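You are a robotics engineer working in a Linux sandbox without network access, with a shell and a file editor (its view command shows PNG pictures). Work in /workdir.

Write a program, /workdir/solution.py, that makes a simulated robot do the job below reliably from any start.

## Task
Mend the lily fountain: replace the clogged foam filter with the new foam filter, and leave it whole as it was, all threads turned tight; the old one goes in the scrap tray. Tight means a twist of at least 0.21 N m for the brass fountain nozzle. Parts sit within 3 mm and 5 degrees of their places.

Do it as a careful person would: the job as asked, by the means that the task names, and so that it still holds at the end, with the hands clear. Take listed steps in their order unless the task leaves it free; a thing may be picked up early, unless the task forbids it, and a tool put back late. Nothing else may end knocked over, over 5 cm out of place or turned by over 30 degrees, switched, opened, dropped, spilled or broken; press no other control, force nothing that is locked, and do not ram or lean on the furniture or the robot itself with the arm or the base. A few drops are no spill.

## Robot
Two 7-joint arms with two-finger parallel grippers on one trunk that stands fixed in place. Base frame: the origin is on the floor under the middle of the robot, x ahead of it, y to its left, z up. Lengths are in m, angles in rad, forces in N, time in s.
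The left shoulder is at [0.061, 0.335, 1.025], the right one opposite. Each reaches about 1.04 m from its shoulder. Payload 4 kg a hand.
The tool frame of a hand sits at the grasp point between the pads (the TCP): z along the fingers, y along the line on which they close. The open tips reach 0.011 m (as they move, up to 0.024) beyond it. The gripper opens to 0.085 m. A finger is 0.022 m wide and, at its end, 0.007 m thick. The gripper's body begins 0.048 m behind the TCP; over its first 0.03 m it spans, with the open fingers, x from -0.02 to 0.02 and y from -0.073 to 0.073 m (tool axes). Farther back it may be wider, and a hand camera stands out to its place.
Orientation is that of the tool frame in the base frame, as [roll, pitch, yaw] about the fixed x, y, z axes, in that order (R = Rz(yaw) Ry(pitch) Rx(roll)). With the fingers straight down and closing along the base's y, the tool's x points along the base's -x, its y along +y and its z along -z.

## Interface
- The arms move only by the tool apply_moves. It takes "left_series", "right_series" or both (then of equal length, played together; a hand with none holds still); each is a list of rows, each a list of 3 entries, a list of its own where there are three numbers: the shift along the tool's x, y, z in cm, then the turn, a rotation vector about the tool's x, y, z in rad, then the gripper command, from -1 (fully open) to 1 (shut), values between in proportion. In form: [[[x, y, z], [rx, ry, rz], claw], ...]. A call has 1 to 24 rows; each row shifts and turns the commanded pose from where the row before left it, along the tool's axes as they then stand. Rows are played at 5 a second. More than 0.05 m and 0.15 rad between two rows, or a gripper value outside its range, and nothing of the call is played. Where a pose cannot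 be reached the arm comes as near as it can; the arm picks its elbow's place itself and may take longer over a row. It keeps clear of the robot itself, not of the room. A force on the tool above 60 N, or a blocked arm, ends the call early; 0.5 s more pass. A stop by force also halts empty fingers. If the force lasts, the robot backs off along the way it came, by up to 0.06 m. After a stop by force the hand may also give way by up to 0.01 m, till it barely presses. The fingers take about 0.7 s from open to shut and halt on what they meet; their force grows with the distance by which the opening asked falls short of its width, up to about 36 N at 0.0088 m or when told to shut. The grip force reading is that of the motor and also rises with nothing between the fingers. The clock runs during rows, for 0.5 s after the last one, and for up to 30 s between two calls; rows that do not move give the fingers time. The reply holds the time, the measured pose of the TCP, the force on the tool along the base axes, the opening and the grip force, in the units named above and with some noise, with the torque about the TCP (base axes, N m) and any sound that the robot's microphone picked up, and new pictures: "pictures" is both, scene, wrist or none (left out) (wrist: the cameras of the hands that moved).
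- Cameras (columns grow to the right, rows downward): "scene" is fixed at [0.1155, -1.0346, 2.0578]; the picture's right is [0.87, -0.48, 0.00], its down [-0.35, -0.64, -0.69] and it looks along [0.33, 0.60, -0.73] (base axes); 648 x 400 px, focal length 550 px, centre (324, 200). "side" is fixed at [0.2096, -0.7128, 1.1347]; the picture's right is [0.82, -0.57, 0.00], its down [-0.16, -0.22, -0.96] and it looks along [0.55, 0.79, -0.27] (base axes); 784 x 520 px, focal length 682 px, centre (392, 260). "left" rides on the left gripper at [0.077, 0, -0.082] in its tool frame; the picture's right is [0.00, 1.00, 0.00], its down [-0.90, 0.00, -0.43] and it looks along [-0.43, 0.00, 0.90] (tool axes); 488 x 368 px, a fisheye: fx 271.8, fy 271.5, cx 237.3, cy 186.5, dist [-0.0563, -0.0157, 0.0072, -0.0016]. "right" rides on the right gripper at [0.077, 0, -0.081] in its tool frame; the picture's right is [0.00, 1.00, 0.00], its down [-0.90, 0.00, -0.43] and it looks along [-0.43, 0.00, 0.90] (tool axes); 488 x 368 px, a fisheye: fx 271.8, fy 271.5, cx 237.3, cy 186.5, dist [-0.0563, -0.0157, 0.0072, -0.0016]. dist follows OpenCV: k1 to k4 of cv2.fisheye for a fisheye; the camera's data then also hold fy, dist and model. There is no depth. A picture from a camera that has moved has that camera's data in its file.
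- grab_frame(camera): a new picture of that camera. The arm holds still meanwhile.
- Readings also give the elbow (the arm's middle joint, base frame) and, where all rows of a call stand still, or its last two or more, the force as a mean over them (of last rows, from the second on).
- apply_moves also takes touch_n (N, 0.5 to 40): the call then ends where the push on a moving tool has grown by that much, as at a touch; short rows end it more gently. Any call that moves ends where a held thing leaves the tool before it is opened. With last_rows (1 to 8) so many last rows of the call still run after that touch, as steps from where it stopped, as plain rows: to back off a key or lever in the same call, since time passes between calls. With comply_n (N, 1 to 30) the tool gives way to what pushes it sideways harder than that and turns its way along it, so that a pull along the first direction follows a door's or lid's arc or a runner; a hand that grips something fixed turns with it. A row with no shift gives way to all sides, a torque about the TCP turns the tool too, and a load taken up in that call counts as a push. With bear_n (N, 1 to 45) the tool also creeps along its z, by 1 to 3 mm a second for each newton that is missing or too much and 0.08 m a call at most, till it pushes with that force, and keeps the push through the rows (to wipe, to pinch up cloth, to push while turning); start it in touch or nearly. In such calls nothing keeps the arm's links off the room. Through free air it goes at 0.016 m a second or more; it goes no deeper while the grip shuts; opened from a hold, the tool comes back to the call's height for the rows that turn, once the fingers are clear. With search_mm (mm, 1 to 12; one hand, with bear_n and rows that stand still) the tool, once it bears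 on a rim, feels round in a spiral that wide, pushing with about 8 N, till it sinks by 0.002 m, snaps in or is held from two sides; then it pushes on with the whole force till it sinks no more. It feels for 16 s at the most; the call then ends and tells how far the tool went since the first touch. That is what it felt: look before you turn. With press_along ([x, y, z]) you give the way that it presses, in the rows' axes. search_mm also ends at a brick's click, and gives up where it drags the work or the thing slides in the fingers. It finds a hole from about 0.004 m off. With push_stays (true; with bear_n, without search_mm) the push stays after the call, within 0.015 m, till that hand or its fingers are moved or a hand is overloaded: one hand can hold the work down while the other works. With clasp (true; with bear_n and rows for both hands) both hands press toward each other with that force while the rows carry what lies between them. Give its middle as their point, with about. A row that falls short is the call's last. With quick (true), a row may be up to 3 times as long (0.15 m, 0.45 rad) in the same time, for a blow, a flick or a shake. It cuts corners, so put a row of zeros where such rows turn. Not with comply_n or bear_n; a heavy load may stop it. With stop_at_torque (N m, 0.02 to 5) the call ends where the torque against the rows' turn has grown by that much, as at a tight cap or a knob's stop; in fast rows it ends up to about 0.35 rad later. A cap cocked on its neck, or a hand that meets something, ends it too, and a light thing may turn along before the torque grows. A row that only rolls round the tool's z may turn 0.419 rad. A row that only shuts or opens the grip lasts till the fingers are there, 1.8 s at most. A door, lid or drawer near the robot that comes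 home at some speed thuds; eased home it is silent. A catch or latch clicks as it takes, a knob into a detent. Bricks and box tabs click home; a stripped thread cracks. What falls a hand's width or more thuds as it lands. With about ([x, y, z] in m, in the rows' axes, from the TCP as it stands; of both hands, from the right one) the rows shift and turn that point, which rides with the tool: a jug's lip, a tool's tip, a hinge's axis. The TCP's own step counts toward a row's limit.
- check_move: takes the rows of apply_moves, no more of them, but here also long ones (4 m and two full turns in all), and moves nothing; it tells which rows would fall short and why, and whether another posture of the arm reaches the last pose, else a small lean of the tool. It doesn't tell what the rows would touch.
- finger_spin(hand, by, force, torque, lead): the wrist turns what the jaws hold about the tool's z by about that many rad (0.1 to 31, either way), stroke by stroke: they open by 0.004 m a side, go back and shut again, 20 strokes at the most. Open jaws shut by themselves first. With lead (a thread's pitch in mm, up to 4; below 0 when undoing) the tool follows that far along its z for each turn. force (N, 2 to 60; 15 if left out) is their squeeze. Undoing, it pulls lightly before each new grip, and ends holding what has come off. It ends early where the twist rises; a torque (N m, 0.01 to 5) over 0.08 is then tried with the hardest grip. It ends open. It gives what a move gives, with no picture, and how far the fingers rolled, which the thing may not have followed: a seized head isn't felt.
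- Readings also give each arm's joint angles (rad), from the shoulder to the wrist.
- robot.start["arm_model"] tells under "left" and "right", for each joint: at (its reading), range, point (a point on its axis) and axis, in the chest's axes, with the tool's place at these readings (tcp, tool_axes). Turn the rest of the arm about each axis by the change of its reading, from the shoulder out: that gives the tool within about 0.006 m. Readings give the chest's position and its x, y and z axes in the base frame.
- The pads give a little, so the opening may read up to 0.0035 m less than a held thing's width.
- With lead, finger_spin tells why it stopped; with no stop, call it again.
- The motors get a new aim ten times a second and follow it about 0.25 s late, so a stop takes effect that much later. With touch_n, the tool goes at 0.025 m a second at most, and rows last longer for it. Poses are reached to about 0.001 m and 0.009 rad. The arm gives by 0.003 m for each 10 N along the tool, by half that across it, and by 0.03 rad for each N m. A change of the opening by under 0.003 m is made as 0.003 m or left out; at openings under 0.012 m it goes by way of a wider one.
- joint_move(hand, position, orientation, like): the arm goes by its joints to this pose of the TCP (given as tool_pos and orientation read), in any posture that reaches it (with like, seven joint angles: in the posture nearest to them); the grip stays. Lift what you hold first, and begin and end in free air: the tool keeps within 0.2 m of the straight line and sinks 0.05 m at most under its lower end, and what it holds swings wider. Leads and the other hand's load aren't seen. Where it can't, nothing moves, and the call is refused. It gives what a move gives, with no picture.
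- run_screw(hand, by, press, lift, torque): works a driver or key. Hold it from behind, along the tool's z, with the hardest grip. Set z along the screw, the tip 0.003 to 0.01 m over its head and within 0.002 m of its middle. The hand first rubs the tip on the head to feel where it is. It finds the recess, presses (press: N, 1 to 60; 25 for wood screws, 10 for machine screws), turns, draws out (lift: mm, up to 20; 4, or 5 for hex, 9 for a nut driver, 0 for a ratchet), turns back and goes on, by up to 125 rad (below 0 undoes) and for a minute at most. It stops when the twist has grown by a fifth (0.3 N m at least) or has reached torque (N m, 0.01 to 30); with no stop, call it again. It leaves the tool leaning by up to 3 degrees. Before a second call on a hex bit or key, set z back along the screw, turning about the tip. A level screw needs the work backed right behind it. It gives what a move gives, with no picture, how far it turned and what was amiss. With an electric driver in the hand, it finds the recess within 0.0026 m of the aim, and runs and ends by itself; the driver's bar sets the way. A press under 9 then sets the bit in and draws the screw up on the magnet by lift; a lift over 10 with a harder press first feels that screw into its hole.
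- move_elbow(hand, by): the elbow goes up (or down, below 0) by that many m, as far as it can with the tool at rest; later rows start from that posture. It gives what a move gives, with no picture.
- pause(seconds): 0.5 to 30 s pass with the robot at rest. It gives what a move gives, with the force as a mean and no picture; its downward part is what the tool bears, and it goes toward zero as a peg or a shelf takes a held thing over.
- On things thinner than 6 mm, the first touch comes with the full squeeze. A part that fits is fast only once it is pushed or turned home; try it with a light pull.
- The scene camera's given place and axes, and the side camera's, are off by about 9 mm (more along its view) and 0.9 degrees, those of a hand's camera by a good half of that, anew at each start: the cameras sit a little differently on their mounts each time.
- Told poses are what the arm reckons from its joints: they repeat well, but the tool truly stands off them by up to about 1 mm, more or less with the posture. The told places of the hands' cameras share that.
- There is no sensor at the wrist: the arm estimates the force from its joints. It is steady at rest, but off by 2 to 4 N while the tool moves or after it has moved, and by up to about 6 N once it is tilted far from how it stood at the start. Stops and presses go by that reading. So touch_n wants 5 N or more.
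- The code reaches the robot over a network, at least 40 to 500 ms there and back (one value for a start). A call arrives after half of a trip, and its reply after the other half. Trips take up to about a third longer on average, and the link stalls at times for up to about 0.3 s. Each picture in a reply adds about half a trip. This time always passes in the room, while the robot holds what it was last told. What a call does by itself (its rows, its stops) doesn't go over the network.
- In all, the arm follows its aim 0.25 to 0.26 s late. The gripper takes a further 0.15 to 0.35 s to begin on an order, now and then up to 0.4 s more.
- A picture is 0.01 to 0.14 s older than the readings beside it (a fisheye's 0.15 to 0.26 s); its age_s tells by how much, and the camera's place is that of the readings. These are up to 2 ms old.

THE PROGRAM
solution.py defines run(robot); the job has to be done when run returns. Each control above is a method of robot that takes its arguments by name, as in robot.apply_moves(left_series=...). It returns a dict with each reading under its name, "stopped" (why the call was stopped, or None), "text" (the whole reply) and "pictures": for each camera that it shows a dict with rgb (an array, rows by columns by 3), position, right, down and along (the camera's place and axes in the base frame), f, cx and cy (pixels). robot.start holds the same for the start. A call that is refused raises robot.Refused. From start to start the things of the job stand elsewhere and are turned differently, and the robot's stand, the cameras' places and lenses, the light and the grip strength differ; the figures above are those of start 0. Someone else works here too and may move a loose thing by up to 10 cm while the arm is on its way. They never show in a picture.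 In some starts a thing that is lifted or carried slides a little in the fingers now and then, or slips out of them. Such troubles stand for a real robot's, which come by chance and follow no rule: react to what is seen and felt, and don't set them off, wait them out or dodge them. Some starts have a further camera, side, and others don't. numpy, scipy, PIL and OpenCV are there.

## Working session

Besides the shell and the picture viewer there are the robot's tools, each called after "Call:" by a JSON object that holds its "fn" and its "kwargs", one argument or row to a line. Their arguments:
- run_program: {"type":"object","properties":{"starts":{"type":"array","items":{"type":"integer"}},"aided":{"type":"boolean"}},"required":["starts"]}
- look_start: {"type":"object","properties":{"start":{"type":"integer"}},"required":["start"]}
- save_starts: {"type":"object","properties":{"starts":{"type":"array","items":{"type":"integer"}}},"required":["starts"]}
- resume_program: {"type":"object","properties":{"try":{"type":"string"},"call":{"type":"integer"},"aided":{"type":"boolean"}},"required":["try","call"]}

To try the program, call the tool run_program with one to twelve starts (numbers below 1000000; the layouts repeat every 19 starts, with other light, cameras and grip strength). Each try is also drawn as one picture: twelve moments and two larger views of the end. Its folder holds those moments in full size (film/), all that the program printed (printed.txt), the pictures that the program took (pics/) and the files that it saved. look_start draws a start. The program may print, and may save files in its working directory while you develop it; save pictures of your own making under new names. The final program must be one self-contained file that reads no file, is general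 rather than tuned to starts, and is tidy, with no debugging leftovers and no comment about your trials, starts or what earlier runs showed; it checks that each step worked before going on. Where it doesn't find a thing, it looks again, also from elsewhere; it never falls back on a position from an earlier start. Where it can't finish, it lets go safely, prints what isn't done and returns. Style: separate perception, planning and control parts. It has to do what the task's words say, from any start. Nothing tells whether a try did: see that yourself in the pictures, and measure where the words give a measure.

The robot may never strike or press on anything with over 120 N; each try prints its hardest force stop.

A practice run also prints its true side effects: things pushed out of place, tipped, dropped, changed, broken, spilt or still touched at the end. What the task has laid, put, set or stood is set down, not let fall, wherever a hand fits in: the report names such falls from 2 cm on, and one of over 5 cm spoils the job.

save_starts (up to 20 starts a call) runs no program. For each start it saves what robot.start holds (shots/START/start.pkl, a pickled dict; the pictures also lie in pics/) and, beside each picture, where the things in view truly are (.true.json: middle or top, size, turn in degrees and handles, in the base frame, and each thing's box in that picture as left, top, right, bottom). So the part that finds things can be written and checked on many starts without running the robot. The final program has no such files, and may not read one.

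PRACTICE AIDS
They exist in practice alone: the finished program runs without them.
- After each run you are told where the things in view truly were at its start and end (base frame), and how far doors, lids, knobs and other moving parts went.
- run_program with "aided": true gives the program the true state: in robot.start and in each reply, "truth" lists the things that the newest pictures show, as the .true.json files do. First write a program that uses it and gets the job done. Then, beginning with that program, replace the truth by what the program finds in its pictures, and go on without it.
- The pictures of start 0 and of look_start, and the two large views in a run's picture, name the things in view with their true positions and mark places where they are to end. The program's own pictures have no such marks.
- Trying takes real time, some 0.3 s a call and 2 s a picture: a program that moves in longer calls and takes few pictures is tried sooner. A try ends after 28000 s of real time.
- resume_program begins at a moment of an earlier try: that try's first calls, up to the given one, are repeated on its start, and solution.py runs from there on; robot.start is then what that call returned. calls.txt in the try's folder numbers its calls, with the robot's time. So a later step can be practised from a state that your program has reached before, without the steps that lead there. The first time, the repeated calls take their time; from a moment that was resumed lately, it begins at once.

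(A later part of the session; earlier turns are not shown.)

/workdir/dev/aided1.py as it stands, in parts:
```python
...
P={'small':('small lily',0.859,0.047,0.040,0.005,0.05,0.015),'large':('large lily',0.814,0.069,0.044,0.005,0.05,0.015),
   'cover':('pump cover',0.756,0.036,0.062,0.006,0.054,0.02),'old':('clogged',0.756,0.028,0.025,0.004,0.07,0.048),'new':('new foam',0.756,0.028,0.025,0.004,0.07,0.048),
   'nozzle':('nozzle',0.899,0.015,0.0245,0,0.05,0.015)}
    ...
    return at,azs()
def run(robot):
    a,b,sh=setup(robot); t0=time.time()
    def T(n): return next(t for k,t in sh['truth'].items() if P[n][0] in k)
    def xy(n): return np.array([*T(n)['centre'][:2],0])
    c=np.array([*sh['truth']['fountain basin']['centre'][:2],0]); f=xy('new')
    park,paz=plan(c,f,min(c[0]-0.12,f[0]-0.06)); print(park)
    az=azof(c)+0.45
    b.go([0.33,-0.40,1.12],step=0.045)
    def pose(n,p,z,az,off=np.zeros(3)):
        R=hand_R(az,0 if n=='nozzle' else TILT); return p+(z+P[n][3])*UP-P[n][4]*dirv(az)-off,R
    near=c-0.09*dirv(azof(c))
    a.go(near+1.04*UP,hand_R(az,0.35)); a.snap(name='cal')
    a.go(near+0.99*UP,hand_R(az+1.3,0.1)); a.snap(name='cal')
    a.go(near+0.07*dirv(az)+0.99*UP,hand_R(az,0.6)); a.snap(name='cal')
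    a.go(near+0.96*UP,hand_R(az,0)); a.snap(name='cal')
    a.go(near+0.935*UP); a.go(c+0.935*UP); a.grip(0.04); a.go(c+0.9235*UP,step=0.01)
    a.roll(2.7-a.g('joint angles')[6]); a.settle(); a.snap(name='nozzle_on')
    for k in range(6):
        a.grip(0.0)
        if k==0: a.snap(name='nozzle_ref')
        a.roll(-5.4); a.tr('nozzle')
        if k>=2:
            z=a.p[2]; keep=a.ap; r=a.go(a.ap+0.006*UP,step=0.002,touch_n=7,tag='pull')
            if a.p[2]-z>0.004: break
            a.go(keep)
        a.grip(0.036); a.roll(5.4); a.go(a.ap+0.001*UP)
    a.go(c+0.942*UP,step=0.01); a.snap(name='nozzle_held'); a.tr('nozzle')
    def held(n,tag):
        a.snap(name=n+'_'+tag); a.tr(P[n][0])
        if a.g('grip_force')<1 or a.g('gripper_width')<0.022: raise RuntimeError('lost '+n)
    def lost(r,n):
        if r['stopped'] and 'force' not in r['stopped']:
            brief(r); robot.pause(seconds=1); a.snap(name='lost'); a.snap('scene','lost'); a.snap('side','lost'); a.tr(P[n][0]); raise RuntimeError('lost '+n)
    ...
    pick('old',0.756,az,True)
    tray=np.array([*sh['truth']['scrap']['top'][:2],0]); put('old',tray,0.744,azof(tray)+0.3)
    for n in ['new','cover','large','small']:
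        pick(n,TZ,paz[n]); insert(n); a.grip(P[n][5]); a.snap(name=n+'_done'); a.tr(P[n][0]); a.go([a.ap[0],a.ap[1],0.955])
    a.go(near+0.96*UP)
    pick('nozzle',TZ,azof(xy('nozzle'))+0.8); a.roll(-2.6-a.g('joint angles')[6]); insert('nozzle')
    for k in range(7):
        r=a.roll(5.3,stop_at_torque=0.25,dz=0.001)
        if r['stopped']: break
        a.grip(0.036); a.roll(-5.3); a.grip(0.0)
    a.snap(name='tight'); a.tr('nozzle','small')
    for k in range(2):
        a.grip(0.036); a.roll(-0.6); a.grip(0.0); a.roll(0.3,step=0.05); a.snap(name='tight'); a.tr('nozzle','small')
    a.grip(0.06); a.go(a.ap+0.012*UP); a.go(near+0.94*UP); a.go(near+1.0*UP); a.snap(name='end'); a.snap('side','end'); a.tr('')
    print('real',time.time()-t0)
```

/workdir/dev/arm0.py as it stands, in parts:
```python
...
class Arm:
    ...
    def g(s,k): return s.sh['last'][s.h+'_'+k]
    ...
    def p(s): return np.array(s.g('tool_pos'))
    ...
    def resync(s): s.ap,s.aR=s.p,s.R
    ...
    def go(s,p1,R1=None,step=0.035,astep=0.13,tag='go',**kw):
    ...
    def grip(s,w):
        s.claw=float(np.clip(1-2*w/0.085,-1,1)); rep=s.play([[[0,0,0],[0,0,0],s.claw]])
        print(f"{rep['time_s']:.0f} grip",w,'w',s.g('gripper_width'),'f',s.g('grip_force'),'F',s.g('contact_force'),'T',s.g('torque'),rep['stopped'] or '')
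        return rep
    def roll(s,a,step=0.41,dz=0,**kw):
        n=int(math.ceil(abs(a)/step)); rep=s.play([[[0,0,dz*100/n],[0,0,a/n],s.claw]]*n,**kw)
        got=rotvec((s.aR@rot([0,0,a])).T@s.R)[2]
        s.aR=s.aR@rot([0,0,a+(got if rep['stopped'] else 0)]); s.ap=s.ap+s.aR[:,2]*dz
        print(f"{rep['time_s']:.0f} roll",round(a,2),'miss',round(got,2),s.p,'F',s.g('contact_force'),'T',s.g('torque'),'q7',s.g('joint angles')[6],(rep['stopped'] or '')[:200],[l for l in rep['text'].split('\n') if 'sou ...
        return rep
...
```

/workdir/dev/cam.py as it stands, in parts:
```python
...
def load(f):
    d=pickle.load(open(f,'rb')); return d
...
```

View /tmp/a.png

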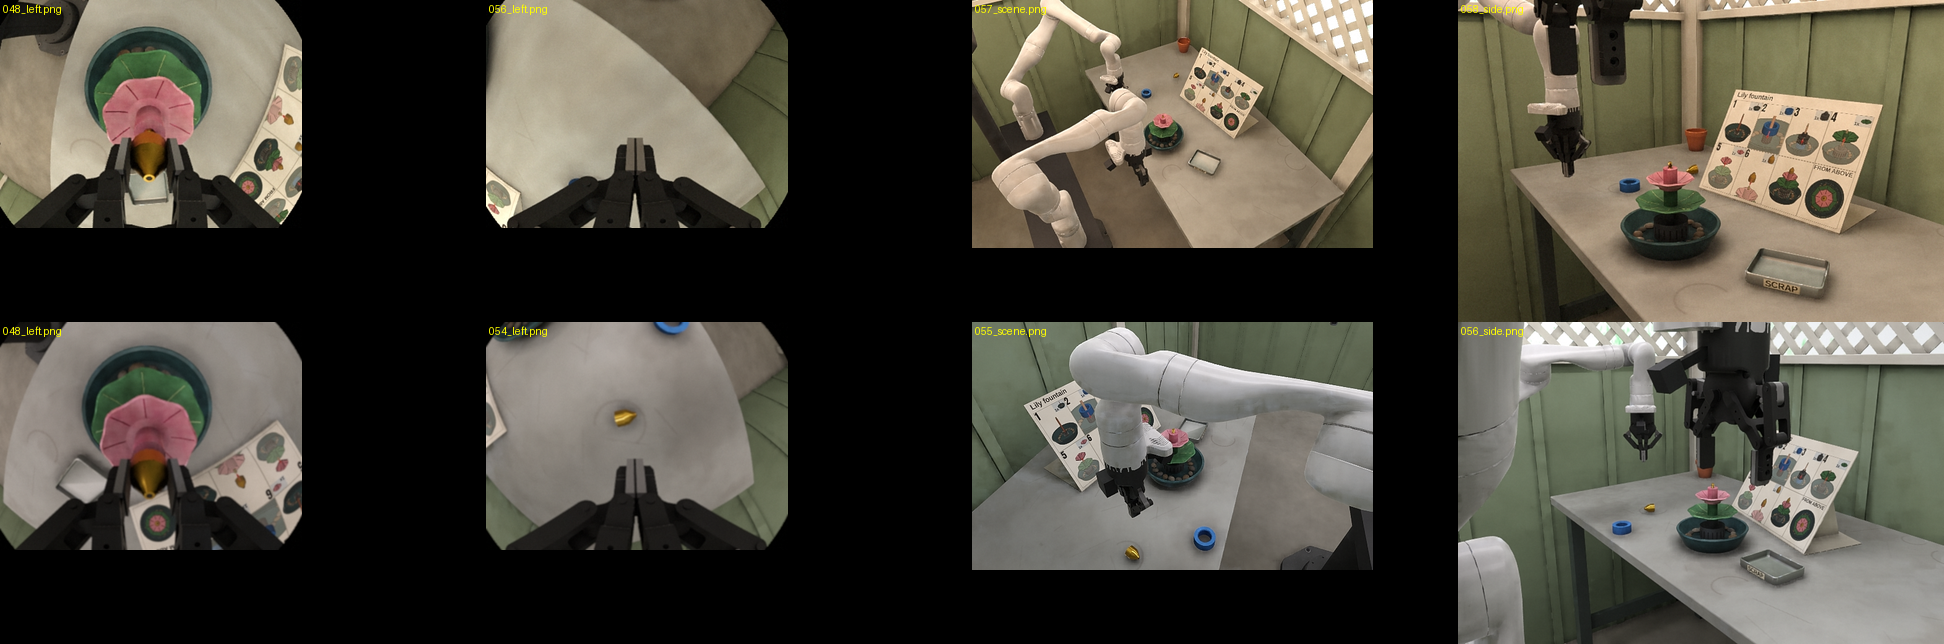

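```bash
cd /workdir; grep -E "^   T|SEARCH|MOVED|insert|time_s|roll" runs/008_start4/printed.txt | cut -c1-150 | sed -n 1,200p; grep -h -i "nozzle" runs/005_start0/printed.txt | cut -c1-160 | head -20
```

```text
19 roll 0.3 miss 0.0 [0.5784 0.0072 0.9236] F [-0.4, -1.6, 0.4] T [0.2, 0.0, -0.02] q7 2.602  []
27 roll -5.4 miss -0.0 [0.579  0.0076 0.9238] F [-0.3, 1.8, 3.2] T [0.28, 0.06, 0.09] q7 -1.946  []
   T brass fountain nozzle [0.579, 0.007, 0.917] -139.0 0 in tool [-1. -0.  7.]
34 roll 5.4 miss 0.0 [0.5795 0.0069 0.9236] F [1.0, -1.0, 1.1] T [0.18, 0.14, 0.01] q7 2.477  []
41 roll -5.4 miss -0.0 [0.579  0.0069 0.9248] F [-0.9, 0.2, 3.6] T [0.08, -0.11, 0.05] q7 -1.92  []
   T brass fountain nozzle [0.579, 0.007, 0.918] 172.0 0 in tool [0. 0. 7.]
48 roll 5.4 miss -0.0 [0.5796 0.0077 0.924 ] F [0.5, 0.0, 1.9] T [0.15, 0.13, 0.11] q7 2.478  []
55 roll -5.4 miss -0.0 [0.5788 0.0072 0.9258] F [-0.6, -0.6, 1.3] T [0.22, -0.12, 0.08] q7 -1.918  []
   T brass fountain nozzle [0.579, 0.007, 0.919] 121.0 0 in tool [-0.  0.  7.]
64 roll 5.4 miss 0.0 [0.5793 0.007  0.9257] F [0.9, -1.0, 1.3] T [0.18, 0.12, 0.04] q7 2.482  []
71 roll -5.4 miss -0.0 [0.5787 0.0068 0.9266] F [1.9, 0.9, 1.4] T [0.19, 0.32, 0.1] q7 -1.92  []
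   T brass fountain nozzle [0.579, 0.006, 0.92] 70.0 0 in tool [-1.  0.  7.]
   T brass fountain nozzle [0.58, 0.007, 0.936] 70.0 0 in tool [-0.  0.  6.]
78 roll 3.77 miss -0.0 [0.5036 0.056  0.9426] F [0.1, -1.4, 1.4] T [0.22, 0.05, 0.04] q7 0.791  []
   T brass fountain nozzle [0.589, 0.337, 0.769] -169.0 0 in tool [0. 1. 7.]
   T brass fountain nozzle [0.59, 0.337, 0.757] -169.0 0 in tool [-1.  0.  7.]
   T brass fountain nozzle [0.59, 0.337, 0.757] -169.0 0 in tool [-1.  0. 68.]
   T small lily dish [0.579, 0.007, 0.879] -86.0 0 in tool [10.  0. 18.]
   T small lily dish [0.579, 0.007, 0.879] -85.0 0 in tool [10.  0. 18.]
   T small lily dish [0.579, 0.007, 0.942] -85.0 0 in tool [10.  0. 19.]
   T small lily dish [0.483, 0.308, 0.772] -57.0 0 in tool [ 9.  0. 18.]
   T small lily dish [0.482, 0.308, 0.76] -57.0 0 in tool [10.  1. 18.]
   T small lily dish [0.482, 0.308, 0.76] -57.0 0 in tool [50.  1. 62.]
   T large lily dish [0.579, 0.007, 0.836] -86.0 0 in tool [11.  1. 20.]
   T large lily dish [0.579, 0.007, 0.836] -85.0 0 in tool [11.  1. 20.]
   T large lily dish [0.58, 0.007, 0.944] -85.0 0 in tool [11.  0. 20.]
   T large lily dish [0.585, 0.207, 0.775] -67.0 0 in tool [10.  0. 20.]
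   T large lily dish [0.584, 0.207, 0.762] -67.0 0 in tool [10.  0. 19.]
   T large lily dish [0.584, 0.207, 0.762] -67.0 0 in tool [51.  1. 64.]
   T pump cover [0.579, 0.007, 0.785] -86.0 0 in tool [17.  0. 28.]
   T pump cover [0.579, 0.007, 0.785] -85.0 0 in tool [17.  0. 28.]
   T pump cover [0.58, 0.007, 0.95] -85.0 0 in tool [18.  1. 29.]
   T pump cover [0.681, 0.297, 0.782] -56.0 0 in tool [17.  1. 28.]
   T pump cover [0.681, 0.297, 0.769] -56.0 0 in tool [17.  1. 28.]
   T pump cover [0.681, 0.297, 0.769] -56.0 0 in tool [58.  1. 71.]
   T clogged foam filter [0.579, 0.007, 0.768] -86.0 0 in tool [ 6.  0. 12.]
   T clogged foam filter [0.579, 0.006, 0.768] -85.0 0 in tool [ 6.  0. 13.]
   T clogged foam filter [0.579, 0.007, 0.934] -85.0 0 in tool [ 6.  1. 13.]
   T clogged foam filter [0.576, -0.213, 0.768] -108.0 0 in tool [ 6.  1. 13.]
   T clogged foam filter [0.576, -0.213, 0.756] -108.0 0 in tool [ 6.  0. 12.]
   T clogged foam filter [0.576, -0.213, 0.756] -108.0 0 in tool [46. -0. 57.]
   T new foam filter [0.464, 0.182, 0.752] -88.0 0 in tool [ 4.  1. 12.]
   T new foam filter [0.464, 0.182, 0.752] -88.0 0 in tool [ 5.  1. 13.]
   T new foam filter [0.58, 0.007, 0.929] -100.0 0 in tool [ 4.  1. 13.]
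198 insert l [0.574  0.0075 0.777 ] err [ 1.3 -0.6 29. ] 0.3 F [-0.6, 0.1, 1.5] w 0.0549 26.5 q [ 0.2  1.  -0.9  1.9  2.   1.1  1. ] stopped in row 6 
   T new foam filter [0.581, 0.007, 0.796] -100.0 4 in tool [ 3.  1. 11.]
SEARCH 0.025000000000000022
['time_s: 217.2', 'left_tool_pos: [0.5725, 0.0084, 0.7786]', 'left_orientation: [-3.137, 0.799, 2.998]', 'left_contact_force: [6.2, -12.5, 6.2]', 'lef
   T new foam filter [0.578, 0.008, 0.768] -102.0 0 in tool [ 4.  0. 11.]
218 insert l [0.5725 0.0084 0.777 ] err [0.  0.  1.5] 0.1 F [6.4, -12.1, 8.6] w 0.0555 37.6 q [ 0.3  1.1 -0.8  2.   2.2  1.1  0.8] 
   T new foam filter [0.578, 0.008, 0.768] -102.0 0 in tool [ 4.  1. 11.]
   T pump cover [0.681, 0.297, 0.769] -56.0 0 in tool [19. -1. 28.]
   T pump cover [0.681, 0.298, 0.769] -56.0 0 in tool [19.  1. 29.]
   T pump cover [0.58, 0.007, 0.944] -84.0 0 in tool [19.  0. 29.]
246 insert l [0.572  0.0077 0.814 ] err [1.2 0.1 4.6] 0.2 F [-0.8, 0.8, 3.4] w 0.0312 41.6 q [ 0.3  1.  -0.8  1.9  2.   1.   0.9] stopped in row 10 (l
   T pump cover [0.579, 0.008, 0.785] -84.0 0 in tool [19.  1. 28.]
   T pump cover [0.579, 0.008, 0.785] -84.0 0 in tool [19.  1. 28.]
   T large lily dish [0.584, 0.207, 0.762] -67.0 0 in tool [13. -1. 20.]
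   T large lily dish [0.584, 0.208, 0.763] -66.0 0 in tool [12.  0. 19.]
   T large lily dish [0.579, 0.007, 0.938] -85.0 0 in tool [12.  0. 19.]
272 insert l [0.574  0.0076 0.854 ] err [ 0.8 -0.6  4.9] 0.2 F [0.7, 1.0, 3.1] w 0.0273 42.0 q [ 0.2  0.9 -0.8  1.9  1.8  1.   1.1] stopped in row 22 
   T large lily dish [0.579, 0.007, 0.837] -85.0 0 in tool [12.  0. 19.]
   T large lily dish [0.579, 0.007, 0.836] -85.0 0 in tool [13.  0. 20.]
   T small lily dish [0.482, 0.308, 0.76] -57.0 0 in tool [10. -1. 19.]
   T small lily dish [0.482, 0.309, 0.76] -56.0 1 in tool [11.  0. 19.]
   T small lily dish [0.58, 0.007, 0.935] -84.0 1 in tool [11.  1. 19.]
296 insert l [0.573  0.0076 0.895 ] err [ 0.8 -0.6 35.1] 0.2 F [2.7, -0.2, 0.2] w 0.0273 41.4 q [ 0.2  0.7 -0.9  1.8  1.6  1.   1.3] stopped in row 7 
   T small lily dish [0.578, 0.007, 0.909] -84.0 1 in tool [11.  0. 18.]
SEARCH 0.031100000000000017
['time_s: 309.9', 'left_tool_pos: [0.574, 0.0078, 0.9003]', 'left_orientation: [-3.126, 0.747, 3.045]', 'left_contact_force: [1.3, -1.9, 2.6]', 'left_
   T small lily dish [0.579, 0.008, 0.879] -83.0 1 in tool [11.  1. 19.]
311 insert l [0.574  0.0078 0.895 ] err [-0.2 -0.1  5.2] 0.4 F [0.7, -1.7, 2.7] w 0.0273 41.9 q [ 0.2  0.8 -0.8  1.9  1.7  0.9  1.1] stopped in row 2 
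   T small lily dish [0.578, 0.008, 0.879] -83.0 0 in tool [11.  1. 18.]
   T brass fountain nozzle [0.59, 0.337, 0.757] -169.0 0 in tool [ 0. -0.  8.]
   T brass fountain nozzle [0.589, 0.337, 0.757] -169.0 0 in tool [1. 1. 7.]
332 roll -4.44 miss 0.0 [0.5897 0.3375 0.9302] F [1.0, 0.1, 1.2] T [0.06, 0.14, 0.3] q7 -1.401  []
   T brass fountain nozzle [0.578, 0.008, 0.934] 85.0 0 in tool [1. 0. 7.]
339 insert l [0.58   0.006  0.9195] err [-0.3  0.2 13.5] 0.2 F [-1.8, -1.2, 0.8] w 0.0276 41.2 q [ 1.   1.1  1.4  1.  -1.   1.7 -2.1] stopped in row 4
   T brass fountain nozzle [0.579, 0.007, 0.926] 85.0 0 in tool [ 1. -0.  7.]
SEARCH 0.009500000000000064
['time_s: 352.1', 'left_tool_pos: [0.5791, 0.0063, 0.9265]', 'left_orientation: [3.14, 0.007, 2.101]', 'left_contact_force: [1.6, -2.2, 1.1]', 'left_m
   T brass fountain nozzle [0.579, 0.007, 0.92] 85.0 0 in tool [1. 0. 6.]
353 insert l [0.5791 0.0063 0.9195] err [0. 0. 7.] 0.0 F [0.8, -2.1, 2.2] w 0.0276 41.9 q [ 1.   1.1  1.3  1.  -1.   1.6 -2.1] stopped in row 2 (left 
361 roll 5.3 miss 0.0 [0.5797 0.0068 0.9258] F [1.6, 0.3, 2.9] T [0.21, 0.35, 0.14] q7 2.211  []
367 roll -5.3 miss -0.01 [0.5781 0.0067 0.9246] F [0.2, -0.5, 1.5] T [0.13, 0.07, 0.06] q7 -2.203  []
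370 roll 5.3 miss 2.16 [0.5782 0.0065 0.9247] F [0.5, 0.0, 2.3] T [0.12, 0.1, 0.05] q7 -1.37 stopped in row 4 (left hand): the torque grew by the amou
   T small lily dish [0.579, 0.007, 0.879] -82.0 0 in tool [ 1.  0. 46.]
   T brass fountain nozzle [0.579, 0.007, 0.918] 74.0 0 in tool [1. 0. 7.]
373 roll -0.6 miss -0.0 [0.5782 0.0061 0.9244] F [0.1, -1.3, 1.2] T [0.19, 0.0, 0.14] q7 -1.766  []
376 roll 0.3 miss -0.0 [0.5784 0.0068 0.925 ] F [0.2, -0.3, 2.0] T [0.13, 0.03, 0.11] q7 -1.491  []
   T small lily dish [0.579, 0.007, 0.879] -82.0 0 in tool [ 1.  0. 46.]
   T brass fountain nozzle [0.579, 0.007, 0.918] 57.0 0 in tool [0. 0. 7.]
379 roll -0.6 miss -0.0 [0.5778 0.006  0.9241] F [-0.3, 0.4, 1.3] T [0.01, -0.03, 0.12] q7 -1.911  []
382 roll 0.3 miss -0.0 [0.5786 0.0066 0.9243] F [0.8, -0.8, 1.7] T [0.28, 0.11, 0.09] q7 -1.632  []
   T small lily dish [0.579, 0.007, 0.879] -82.0 0 in tool [ 1.  0. 45.]
   T brass fountain nozzle [0.579, 0.007, 0.918] 39.0 0 in tool [0. 0. 6.]
   T fountain basin [0.579, 0.007, 0.826] -85.0 0 in tool [-43.  78. 175.]
   T new foam filter [0.578, 0.008, 0.768] -101.0 0 in tool [-42.  77. 233.]
   T pump cover [0.579, 0.008, 0.785] -84.0 0 in tool [-42.  78. 216.]
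   T large lily dish [0.579, 0.007, 0.836] -84.0 0 in tool [-43.  78. 165.]
   T small lily dish [0.579, 0.008, 0.879] -85.0 0 in tool [-42.  78. 122.]
   T brass fountain nozzle [0.579, 0.007, 0.918] 91.0 0 in tool [-43.  79.  83.]
   T scrap tray [0.576, -0.212, 0.751] -92.0 0 in tool [-262.   84.  251.]
   T lily fountain leaflet [0.877, 0.012, 0.873] -109.0 0 in tool [-25. 376. 130.]
   T clogged foam filter [0.576, -0.213, 0.756] -108.0 0 in tool [-263.   84.  246.]
   T brass fountain nozzle [0.5, 0.099, 0.757] -147.0 0 [0.74, 0.774]
   T brass fountain nozzle [0.5, 0.099, 0.757] -147.0 0 [0.74, 0.774]
```

```bash
cd /workdir; grep "time_s" runs/008_start1/printed.txt | cut -c150-900; cat > dev/sheet.py <<'E'
import sys,glob,pickle,numpy as np,cv2
def sheet(files,out='/tmp/a.png',cols=6,s=0.65):
    ims=[]
    for f in files:
        im=pickle.load(open(f,'rb'))['pic']['rgb']; im=cv2.resize(im,(int(488*s),int(368*s)),interpolation=cv2.INTER_AREA if s<1 else cv2.INTER_CUBIC).copy()
        cv2.putText(im,f.split('/')[-2][4:]+' '+f.split('snap_')[-1][:-9],(3,12),0,0.4,(255,255,0),1); ims.append(im)
    while len(ims)%cols: ims.append(ims[0]*0)
    cv2.imwrite(out,np.vstack([np.hstack(ims[i:i+cols]) for i in range(0,len(ims),cols)])[...,::-1])
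if __name__=='__main__':
    sheet(sys.argv[3:],cols=int(sys.argv[1]),s=float(sys.argv[2]))
E
python3 dev/sheet.py 8 0.5 runs/008_start1/snap*left.pkl
```

```text
t_mean force: [-2.09, 0.47, 6.88]', 'left_torque: [0.01, 0.08, -0.14]', 'left_gripper_width: 0.0557', 'left_grip_force: 25.7', "left joints allow a turn about the tool's z of: [3.84, -4.712]", 'the left tool went since the first touch: [-0.0013, -0.0006, -0.0094]', 'stopped in row 4 (left hand): it sank and bears again, or is held from two sides; the commanded pose is now the measured one'] stopped in row 4 (left hand): it sank and bears again, or is held from two sides; the commanded pose is now the measured one
_mean force: [-1.22, -0.05, 6.07]', 'left_torque: [-0.14, -0.17, -0.19]', 'left_gripper_width: 0.0312', 'left_grip_force: 36.2', "left joints allow a turn about the tool's z of: [2.269, -4.538]", 'the left tool went since the first touch: [-0.0009, -0.0011, -0.0002]'] None
mean force: [-0.66, 1.09, 0.84]', 'left_torque: [-0.08, 0.01, -0.02]', 'left_gripper_width: 0.0275', 'left_grip_force: 35.8', "left joints allow a turn about the tool's z of: [2.094, -4.538]"] None
_mean force: [-0.85, 0.89, 3.1]', 'left_torque: [0.24, 0.31, 0.09]', 'left_gripper_width: 0.0275', 'left_grip_force: 36.3', "left joints allow a turn about the tool's z of: [1.92, -4.538]", 'the left tool went since the first touch: [-0.0006, 0.0002, -0.0376]', 'stopped in row 4 (left hand): it sank and bears again, or is held from two sides; the commanded pose is now the measured one'] stopped in row 4 (left hand): it sank and bears again, or is held from two sides; the commanded pose is now the measured one
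```

View /tmp/a.png

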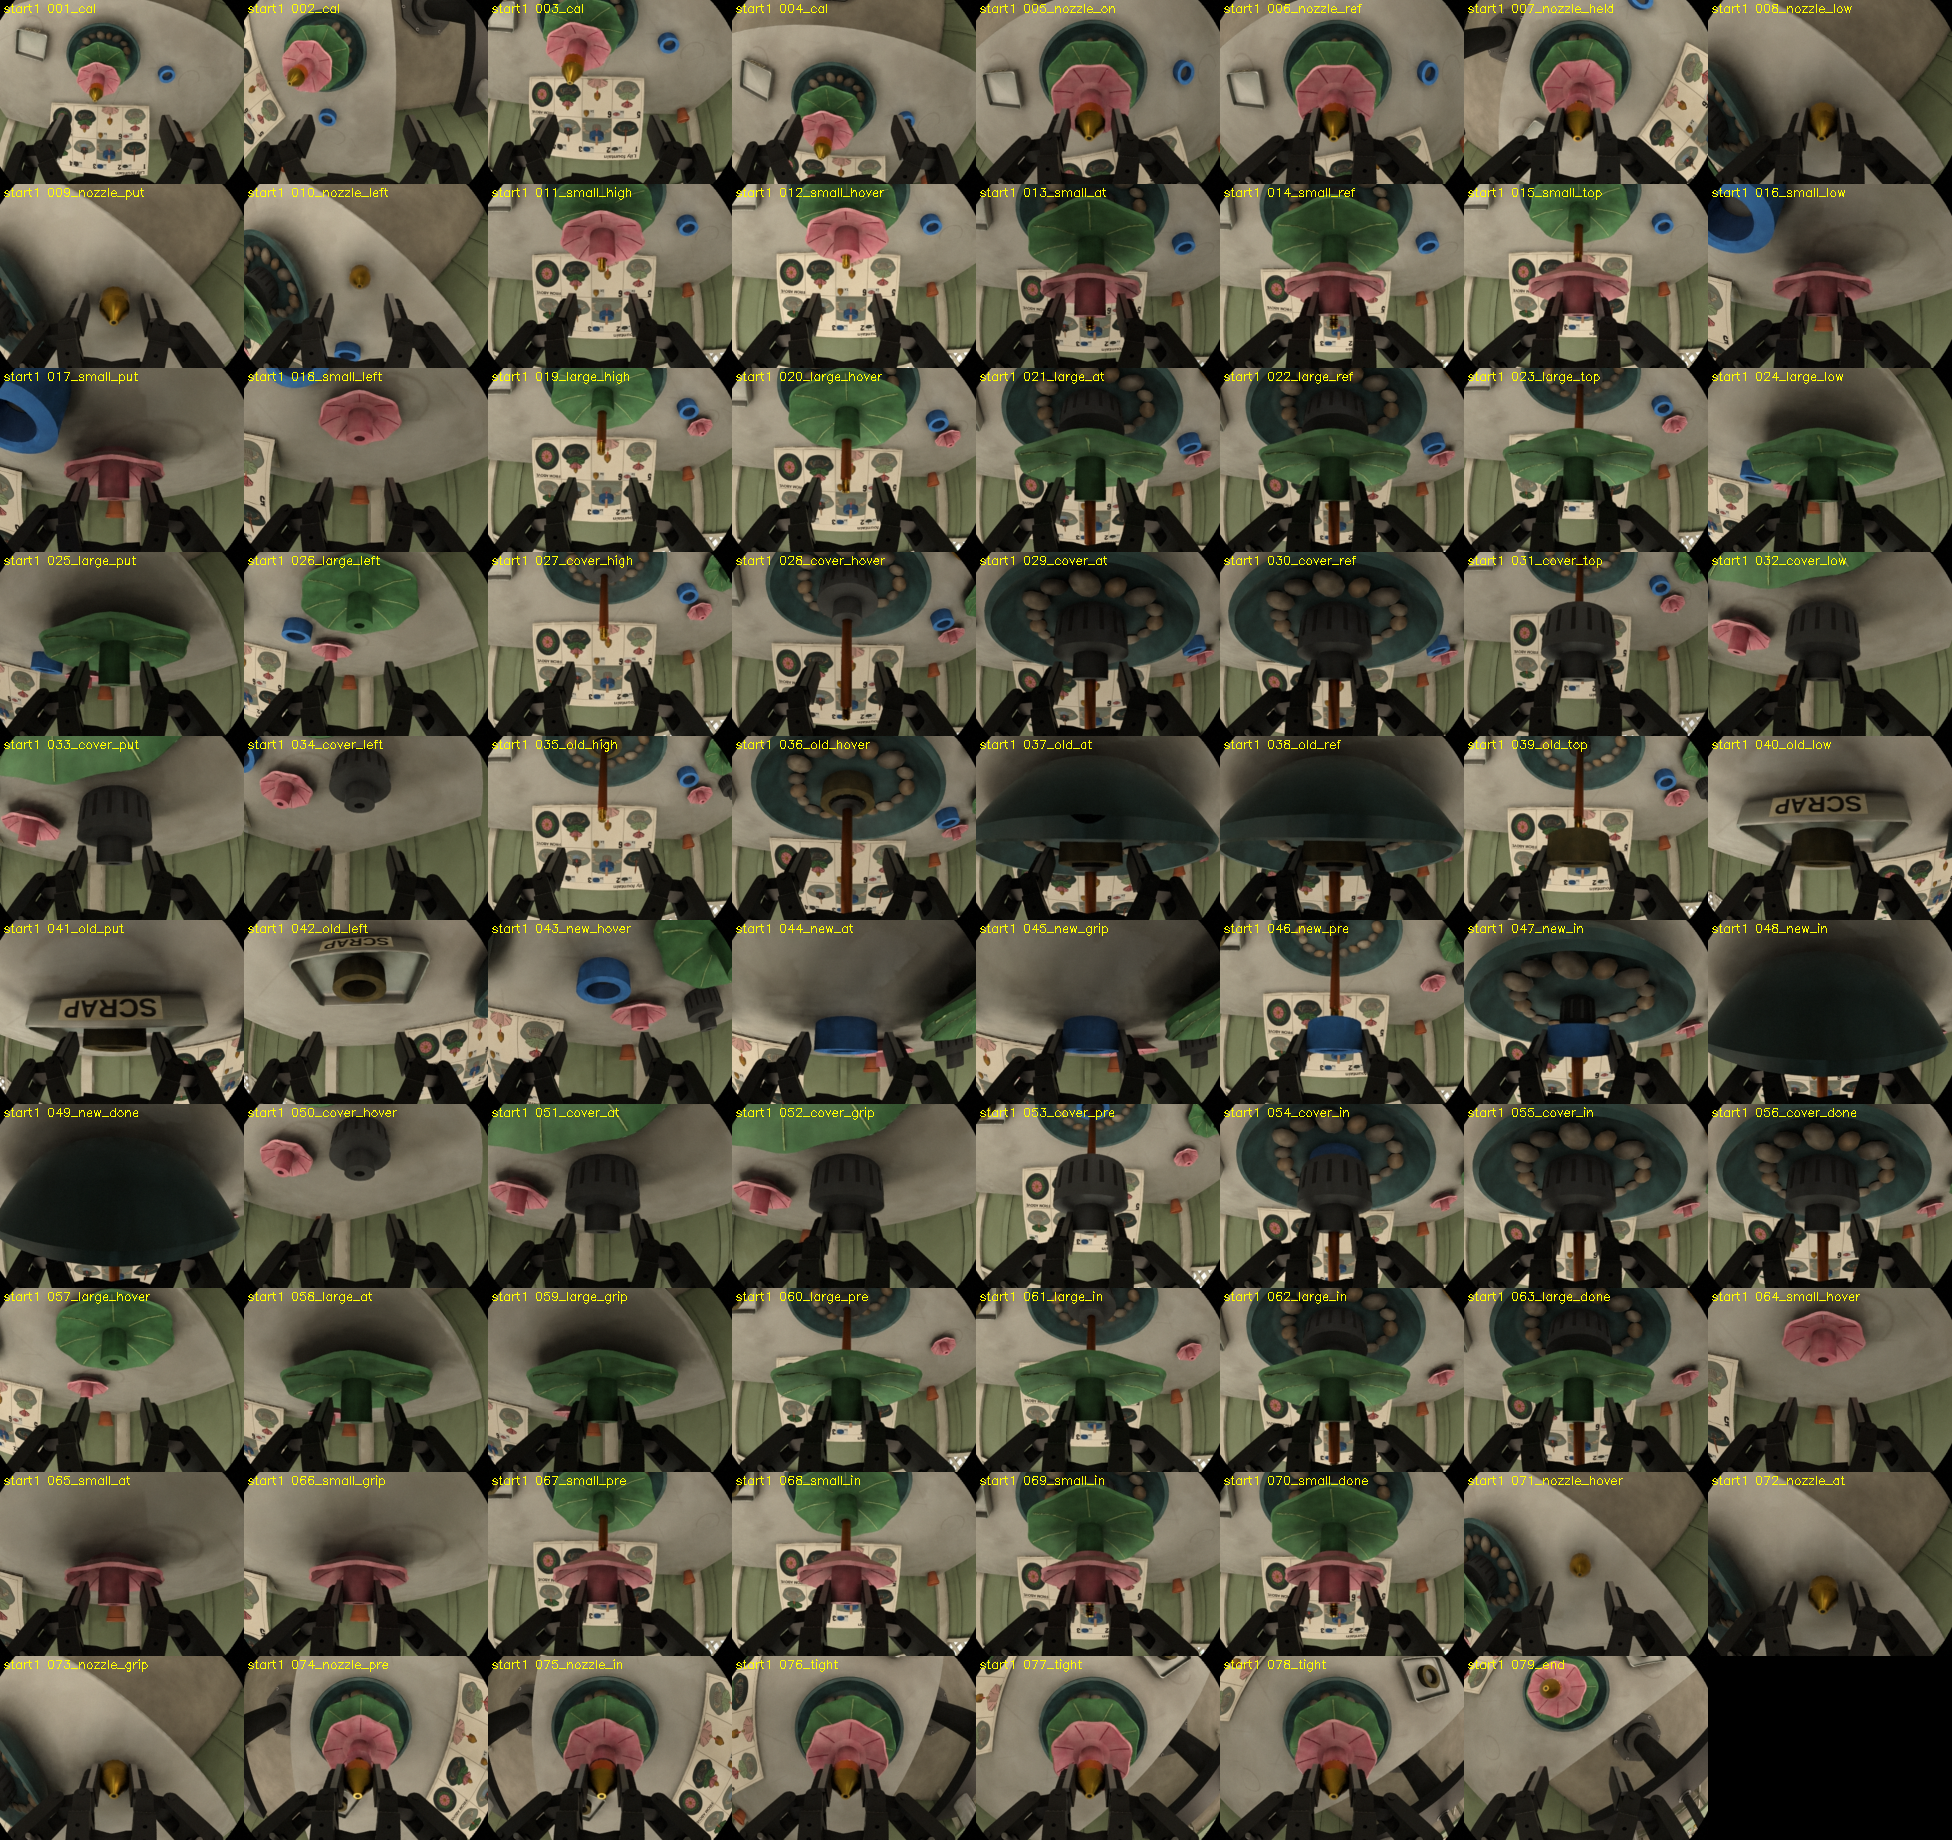

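```bash
cd /workdir; python3 - <<'E'
s=open('dev/aided1.py').read()
s=s.replace("'new':('new foam',0.756,0.028,0.025,0.004,0.07,0.048)","'new':('new foam',0.756,0.028,0.025,0.004,0.07,0.052)")
s=s.replace("if a.g('grip_force')<1 or a.g('gripper_width')<0.022","if a.g('gripper_width')<0.022")
s=s.replace("if r['stopped']: break\n        a.grip(0.036); a.roll(-5.3)","if r['stopped'] and k>=3: break\n        a.grip(0.036); a.roll(-2.6-a.g('joint angles')[6])")
s=s.replace("            if a.p[2]-z>0.004: break\n            a.go(keep)","            if a.p[2]-z>0.004: break\n            a.resync(); a.go(keep)")
s=s.replace("def run(robot):","def job(robot):")
s+='''
def run(robot):
    import sys,traceback
    out=sys.stdout; sys.stdout=open('log.txt','w',buffering=1); msg='done'
    try: job(robot)
    except Exception as e: traceback.print_exc(file=sys.stdout); msg=repr(e)
    sys.stdout=out; print(msg)
'''
open('dev/aided1.py','w').write(s)
E
cat dev/arm0.py dev/aided1.py > solution.py
```

```text
(no output)
```

Call:
{"fn": "run_program", "kwargs": {
  "starts": [3,5,6,7,8,9,10,11,12,13,14,15],
  "aided": true
}}

```text
start 3: the program ran to its end; ended at 400 s after 265 calls; force stops 0; side effects: none; picture: runs/009_start3/film.png
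truly, at the start (base frame, m): fountain basin middle [0.712, 0.135, 0.826], turned -60.0 degrees; new foam filter middle [0.707, 0.409, 0.752], turned -63.0 degrees; pump cover middle [0.712, 0.135, 0.785], turned -60.0 degrees; large lily dish middle [0.712, 0.135, 0.836], turned -60.0 degrees; small lily dish middle [0.712, 0.135, 0.879], turned -60.0 degrees; brass fountain nozzle middle [0.712, 0.135, 0.916], turned -60.0 degrees; scrap top [0.794, -0.12, 0.744], turned -127.0 degrees
truly, at the end (base frame, m): fountain basin middle [0.712, 0.135, 0.826], turned -60.0 degrees; pump cover middle [0.712, 0.135, 0.785], turned -61.0 degrees; large lily dish middle [0.712, 0.135, 0.836], turned -61.0 degrees; small lily dish middle [0.712, 0.135, 0.879], turned -60.0 degrees; brass fountain nozzle middle [0.712, 0.135, 0.916], turned 121.0 degrees; clogged foam filter middle [0.795, -0.121, 0.756], turned -84.0 degrees; scrap top [0.794, -0.12, 0.744], turned -127.0 degrees; scrap tray middle [0.794, -0.12, 0.751], turned -127.0 degrees; lily fountain leaflet middle [1.039, 0.147, 0.873], turned -79.0 degrees
done

start 5: the program ran to its end; ended at 80 s after 43 calls; force stops 0; side effects: none; picture: runs/009_start5/film.png
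truly, at the start (base frame, m): fountain basin middle [0.562, 0.024, 0.826], turned -127.0 degrees; new foam filter middle [0.563, 0.263, 0.752], turned -62.0 degrees; pump cover middle [0.562, 0.024, 0.785], turned -127.0 degrees; large lily dish middle [0.562, 0.024, 0.836], turned -127.0 degrees; small lily dish middle [0.562, 0.024, 0.879], turned -127.0 degrees; brass fountain nozzle middle [0.562, 0.024, 0.916], turned -127.0 degrees; scrap top [0.661, -0.262, 0.744], turned -81.0 degrees
truly, at the end (base frame, m): fountain basin middle [0.562, 0.024, 0.826], turned -127.0 degrees; new foam filter middle [0.563, 0.263, 0.752], turned -62.0 degrees; pump cover middle [0.562, 0.024, 0.785], turned -127.0 degrees; large lily dish middle [0.562, 0.024, 0.836], turned -127.0 degrees; small lily dish middle [0.562, 0.024, 0.879], turned -127.0 degrees; brass fountain nozzle middle [0.519, 0.044, 0.78], turned -38.0 degrees; scrap top [0.661, -0.262, 0.744], turned -81.0 degrees; lily fountain leaflet middle [0.878, 0.058, 0.873], turned -85.0 degrees; scrap tray middle [0.661, -0.262, 0.751], turned -81.0 degrees
RuntimeError('lost nozzle')

start 6: the program ran to its end; ended at 214 s after 149 calls; force stops 0; side effects: ff filter is still touched; picture: runs/009_start6/film.png
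truly, at the start (base frame, m): fountain basin middle [0.719, 0.105, 0.826], turned -90.0 degrees; new foam filter middle [0.691, 0.277, 0.752], turned -129.0 degrees; pump cover middle [0.719, 0.105, 0.785], turned -90.0 degrees; large lily dish middle [0.719, 0.105, 0.836], turned -90.0 degrees; small lily dish middle [0.719, 0.105, 0.879], turned -90.0 degrees; brass fountain nozzle middle [0.719, 0.105, 0.916], turned -90.0 degrees; scrap top [0.611, -0.104, 0.744], turned -74.0 degrees; scrap tray middle [0.611, -0.104, 0.751], turned -74.0 degrees
truly, at the end (base frame, m): fountain basin middle [0.719, 0.105, 0.826], turned -90.0 degrees; new foam filter middle [0.691, 0.275, 0.784], turned -129.0 degrees; pump cover middle [0.574, 0.354, 0.769], turned -71.0 degrees; large lily dish middle [0.786, 0.362, 0.762], turned -70.0 degrees; small lily dish middle [0.553, 0.153, 0.76], turned -91.0 degrees; brass fountain nozzle middle [0.663, 0.405, 0.757], turned 116.0 degrees; clogged foam filter middle [0.611, -0.106, 0.756], turned -119.0 degrees; scrap top [0.611, -0.104, 0.744], turned -74.0 degrees; lily fountain leaflet middle [0.957, 0.17, 0.873], turned -88.0 degrees; scrap tray middle [0.611, -0.104, 0.751], turned -74.0 degrees
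RuntimeError('lost new')

start 7: the program ran to its end; ended at 388 s after 261 calls; force stops 0; side effects: none; picture: runs/009_start7/film.png
truly, at the start (base frame, m): fountain basin middle [0.581, 0.164, 0.826], turned -98.0 degrees; new foam filter middle [0.631, 0.357, 0.752], turned -43.0 degrees; pump cover middle [0.581, 0.164, 0.785], turned -98.0 degrees; large lily dish middle [0.581, 0.164, 0.836], turned -98.0 degrees; small lily dish middle [0.581, 0.164, 0.879], turned -98.0 degrees; brass fountain nozzle middle [0.581, 0.164, 0.916], turned -98.0 degrees; scrap top [0.562, -0.159, 0.744], turned -88.0 degrees; scrap tray middle [0.562, -0.159, 0.751], turned -88.0 degrees
truly, at the end (base frame, m): fountain basin middle [0.581, 0.165, 0.826], turned -97.0 degrees; pump cover middle [0.582, 0.165, 0.785], turned -99.0 degrees; large lily dish middle [0.581, 0.164, 0.836], turned -98.0 degrees; small lily dish middle [0.581, 0.165, 0.879], turned -100.0 degrees; brass fountain nozzle middle [0.581, 0.165, 0.916], turned 15.0 degrees; clogged foam filter middle [0.563, -0.157, 0.756], turned -132.0 degrees; scrap top [0.562, -0.159, 0.744], turned -88.0 degrees; lily fountain leaflet middle [0.838, 0.081, 0.873], turned -91.0 degrees; scrap tray middle [0.562, -0.159, 0.751], turned -88.0 degrees
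done

start 8: the program ran to its end; ended at 254 s after 167 calls; force stops 0; side effects: none; picture: runs/009_start8/film.png
truly, at the start (base frame, m): fountain basin middle [0.535, 0.113, 0.826], turned -80.0 degrees; new foam filter middle [0.592, 0.412, 0.752], turned -14.0 degrees; pump cover middle [0.535, 0.113, 0.785], turned -80.0 degrees; large lily dish middle [0.535, 0.113, 0.836], turned -80.0 degrees; small lily dish middle [0.535, 0.113, 0.879], turned -80.0 degrees; brass fountain nozzle middle [0.535, 0.113, 0.916], turned -80.0 degrees; scrap top [0.502, -0.114, 0.744], turned -80.0 degrees; scrap tray middle [0.502, -0.114, 0.751], turned -80.0 degrees
truly, at the end (base frame, m): fountain basin middle [0.535, 0.113, 0.826], turned -80.0 degrees; new foam filter middle [0.534, 0.113, 0.768], turned -78.0 degrees; pump cover middle [0.398, 0.268, 0.769], turned -99.0 degrees; large lily dish middle [0.448, 0.37, 0.762], turned -47.0 degrees; small lily dish middle [0.514, 0.493, 0.76], turned -35.0 degrees; brass fountain nozzle middle [0.63, 0.241, 0.757], turned -163.0 degrees; clogged foam filter middle [0.503, -0.115, 0.756], turned -109.0 degrees; scrap top [0.502, -0.114, 0.744], turned -80.0 degrees; scrap tray middle [0.502, -0.114, 0.751], turned -80.0 degrees
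RuntimeError('lost cover')

start 9: the program ran to its end; ended at 175 s after 142 calls; force stops 0; side effects: none; picture: runs/009_start9/film.png
truly, at the start (base frame, m): fountain basin middle [0.692, 0.1, 0.826], turned -71.0 degrees; new foam filter middle [0.583, 0.311, 0.752], turned 49.0 degrees; pump cover middle [0.692, 0.1, 0.785], turned -71.0 degrees; large lily dish middle [0.692, 0.1, 0.836], turned -71.0 degrees; small lily dish middle [0.692, 0.1, 0.879], turned -71.0 degrees; brass fountain nozzle middle [0.692, 0.1, 0.916], turned -71.0 degrees; scrap top [0.723, -0.137, 0.744], turned -87.0 degrees
truly, at the end (base frame, m): fountain basin middle [0.692, 0.1, 0.826], turned -71.0 degrees; new foam filter middle [0.583, 0.312, 0.752], turned 48.0 degrees; pump cover middle [0.621, 0.401, 0.769], turned -43.0 degrees; large lily dish middle [0.714, 0.301, 0.762], turned -62.0 degrees; small lily dish middle [0.533, 0.171, 0.76], turned -69.0 degrees; brass fountain nozzle middle [0.52, 0.391, 0.757], turned -167.0 degrees; clogged foam filter middle [0.725, -0.136, 0.756], turned -94.0 degrees; scrap top [0.723, -0.137, 0.744], turned -87.0 degrees
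RuntimeError('lost new')

start 10: the program ran to its end; ended at 415 s after 271 calls; force stops 0; side effects: none; picture: runs/009_start10/film.png
truly, at the start (base frame, m): fountain basin middle [0.655, 0.171, 0.826], turned -102.0 degrees; new foam filter middle [0.664, 0.346, 0.752], turned 112.0 degrees; pump cover middle [0.655, 0.171, 0.785], turned -102.0 degrees; large lily dish middle [0.655, 0.171, 0.836], turned -102.0 degrees; small lily dish middle [0.655, 0.171, 0.879], turned -102.0 degrees; brass fountain nozzle middle [0.655, 0.171, 0.916], turned -102.0 degrees; scrap top [0.545, -0.106, 0.744], turned -103.0 degrees; scrap tray middle [0.545, -0.106, 0.751], turned -103.0 degrees
truly, at the end (base frame, m): fountain basin middle [0.655, 0.171, 0.826], turned -102.0 degrees; pump cover middle [0.655, 0.17, 0.785], turned -101.0 degrees; large lily dish middle [0.654, 0.17, 0.836], turned -101.0 degrees; small lily dish middle [0.654, 0.171, 0.879], turned -100.0 degrees; brass fountain nozzle middle [0.655, 0.171, 0.916], turned -94.0 degrees; clogged foam filter middle [0.546, -0.107, 0.756], turned -136.0 degrees; scrap top [0.545, -0.106, 0.744], turned -103.0 degrees; scrap tray middle [0.545, -0.106, 0.751], turned -103.0 degrees; lily fountain leaflet middle [0.929, 0.186, 0.873], turned -99.0 degrees
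done

start 11: the program ran to its end; ended at 415 s after 260 calls; force stops 0; side effects: none; picture: runs/009_start11/film.png
truly, at the start (base frame, m): fountain basin middle [0.582, 0.135, 0.826], turned -37.0 degrees; new foam filter middle [0.618, 0.365, 0.752], turned 109.0 degrees; pump cover middle [0.582, 0.135, 0.785], turned -37.0 degrees; large lily dish middle [0.582, 0.135, 0.836], turned -37.0 degrees; small lily dish middle [0.582, 0.135, 0.879], turned -37.0 degrees; brass fountain nozzle middle [0.582, 0.135, 0.916], turned -37.0 degrees; scrap top [0.652, -0.115, 0.744], turned -104.0 degrees; scrap tray middle [0.652, -0.115, 0.751], turned -104.0 degrees
truly, at the end (base frame, m): fountain basin middle [0.582, 0.135, 0.826], turned -37.0 degrees; pump cover middle [0.582, 0.135, 0.785], turned -36.0 degrees; large lily dish middle [0.582, 0.134, 0.836], turned -38.0 degrees; small lily dish middle [0.582, 0.134, 0.879], turned -38.0 degrees; brass fountain nozzle middle [0.582, 0.135, 0.916], turned 109.0 degrees; clogged foam filter middle [0.65, -0.116, 0.756], turned -63.0 degrees; scrap top [0.652, -0.116, 0.744], turned -104.0 degrees; scrap tray middle [0.652, -0.116, 0.751], turned -104.0 degrees
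done

start 12: the program ran to its end; ended at 453 s after 263 calls; force stops 0; side effects: none; picture: runs/009_start12/film.png
truly, at the start (base frame, m): fountain basin middle [0.58, 0.153, 0.826], turned -104.0 degrees; new foam filter middle [0.473, 0.38, 0.752], turned 167.0 degrees; pump cover middle [0.58, 0.153, 0.785], turned -104.0 degrees; large lily dish middle [0.58, 0.153, 0.836], turned -104.0 degrees; small lily dish middle [0.58, 0.153, 0.879], turned -104.0 degrees; brass fountain nozzle middle [0.58, 0.153, 0.916], turned -104.0 degrees; scrap top [0.561, -0.118, 0.744], turned -94.0 degrees; scrap tray middle [0.561, -0.118, 0.751], turned -94.0 degrees
truly, at the end (base frame, m): fountain basin middle [0.58, 0.153, 0.826], turned -104.0 degrees; new foam filter middle [0.473, 0.38, 0.752], turned 167.0 degrees; pump cover middle [0.58, 0.154, 0.785], turned -102.0 degrees; large lily dish middle [0.58, 0.154, 0.836], turned -101.0 degrees; small lily dish middle [0.579, 0.154, 0.879], turned -98.0 degrees; brass fountain nozzle middle [0.58, 0.153, 0.916], turned -134.0 degrees; clogged foam filter middle [0.562, -0.119, 0.756], turned -136.0 degrees; scrap top [0.561, -0.118, 0.744], turned -94.0 degrees; lily fountain leaflet middle [0.843, 0.215, 0.873], turned -83.0 degrees; scrap tray middle [0.561, -0.118, 0.751], turned -94.0 degrees
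done

start 13: the program ran to its end; ended at 345 s after 256 calls; force stops 0; side effects: none; picture: runs/009_start13/film.png
truly, at the start (base frame, m): fountain basin middle [0.599, 0.169, 0.826], turned -83.0 degrees; new foam filter middle [0.557, 0.448, 0.752], turned -46.0 degrees; pump cover middle [0.599, 0.169, 0.785], turned -83.0 degrees; large lily dish middle [0.599, 0.169, 0.836], turned -83.0 degrees; small lily dish middle [0.599, 0.169, 0.879], turned -83.0 degrees; brass fountain nozzle middle [0.599, 0.169, 0.916], turned -83.0 degrees; scrap top [0.61, -0.077, 0.744], turned -74.0 degrees; scrap tray middle [0.61, -0.077, 0.751], turned -74.0 degrees
truly, at the end (base frame, m): fountain basin middle [0.599, 0.169, 0.826], turned -83.0 degrees; pump cover middle [0.599, 0.17, 0.785], turned -83.0 degrees; large lily dish middle [0.599, 0.169, 0.836], turned -87.0 degrees; small lily dish middle [0.599, 0.169, 0.879], turned -86.0 degrees; brass fountain nozzle middle [0.599, 0.169, 0.916], turned 81.0 degrees; clogged foam filter middle [0.609, -0.077, 0.756], turned -111.0 degrees; scrap top [0.61, -0.077, 0.744], turned -74.0 degrees; scrap tray middle [0.61, -0.077, 0.751], turned -74.0 degrees; lily fountain leaflet middle [0.894, 0.087, 0.873], turned -73.0 degrees
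done

start 14: the program ran to its end; ended at 200 s after 142 calls; force stops 0; side effects: ff filter is still touched; picture: runs/009_start14/film.png
truly, at the start (base frame, m): fountain basin middle [0.58, 0.045, 0.826], turned -109.0 degrees; new foam filter middle [0.654, 0.25, 0.752], turned -17.0 degrees; pump cover middle [0.58, 0.045, 0.785], turned -109.0 degrees; large lily dish middle [0.58, 0.045, 0.836], turned -109.0 degrees; small lily dish middle [0.58, 0.045, 0.879], turned -109.0 degrees; brass fountain nozzle middle [0.58, 0.045, 0.916], turned -109.0 degrees; scrap top [0.581, -0.184, 0.744], turned -88.0 degrees; scrap tray middle [0.581, -0.184, 0.751], turned -88.0 degrees
truly, at the end (base frame, m): fountain basin middle [0.58, 0.045, 0.826], turned -109.0 degrees; new foam filter middle [0.654, 0.249, 0.759], turned -18.0 degrees; pump cover middle [0.571, 0.434, 0.769], turned -69.0 degrees; large lily dish middle [0.534, 0.303, 0.762], turned -84.0 degrees; small lily dish middle [0.663, 0.365, 0.76], turned -77.0 degrees; brass fountain nozzle middle [0.471, 0.165, 0.757], turned 142.0 degrees; clogged foam filter middle [0.58, -0.184, 0.756], turned -133.0 degrees; scrap top [0.581, -0.184, 0.744], turned -88.0 degrees; lily fountain leaflet middle [0.861, 0.125, 0.873], turned -85.0 degrees; scrap tray middle [0.581, -0.184, 0.751], turned -88.0 degrees
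RuntimeError('lost new')

start 15: the program ran to its end; ended at 439 s after 266 calls; force stops 0; side effects: none; picture: runs/009_start15/film.png
truly, at the start (base frame, m): fountain basin middle [0.571, 0.135, 0.826], turned -116.0 degrees; new foam filter middle [0.659, 0.346, 0.752], turned -113.0 degrees; pump cover middle [0.571, 0.135, 0.785], turned -116.0 degrees; large lily dish middle [0.571, 0.135, 0.836], turned -116.0 degrees; small lily dish middle [0.571, 0.135, 0.879], turned -116.0 degrees; brass fountain nozzle middle [0.571, 0.135, 0.916], turned -116.0 degrees; scrap top [0.491, -0.091, 0.744], turned -93.0 degrees; scrap tray middle [0.491, -0.091, 0.751], turned -93.0 degrees
truly, at the end (base frame, m): fountain basin middle [0.574, 0.135, 0.826], turned -118.0 degrees; pump cover middle [0.574, 0.134, 0.785], turned -117.0 degrees; large lily dish middle [0.575, 0.135, 0.836], turned -118.0 degrees; small lily dish middle [0.574, 0.135, 0.879], turned -116.0 degrees; brass fountain nozzle middle [0.574, 0.135, 0.916], turned 12.0 degrees; clogged foam filter middle [0.491, -0.089, 0.756], turned -147.0 degrees; scrap top [0.491, -0.091, 0.744], turned -93.0 degrees; scrap tray middle [0.491, -0.091, 0.751], turned -93.0 degrees
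done
```

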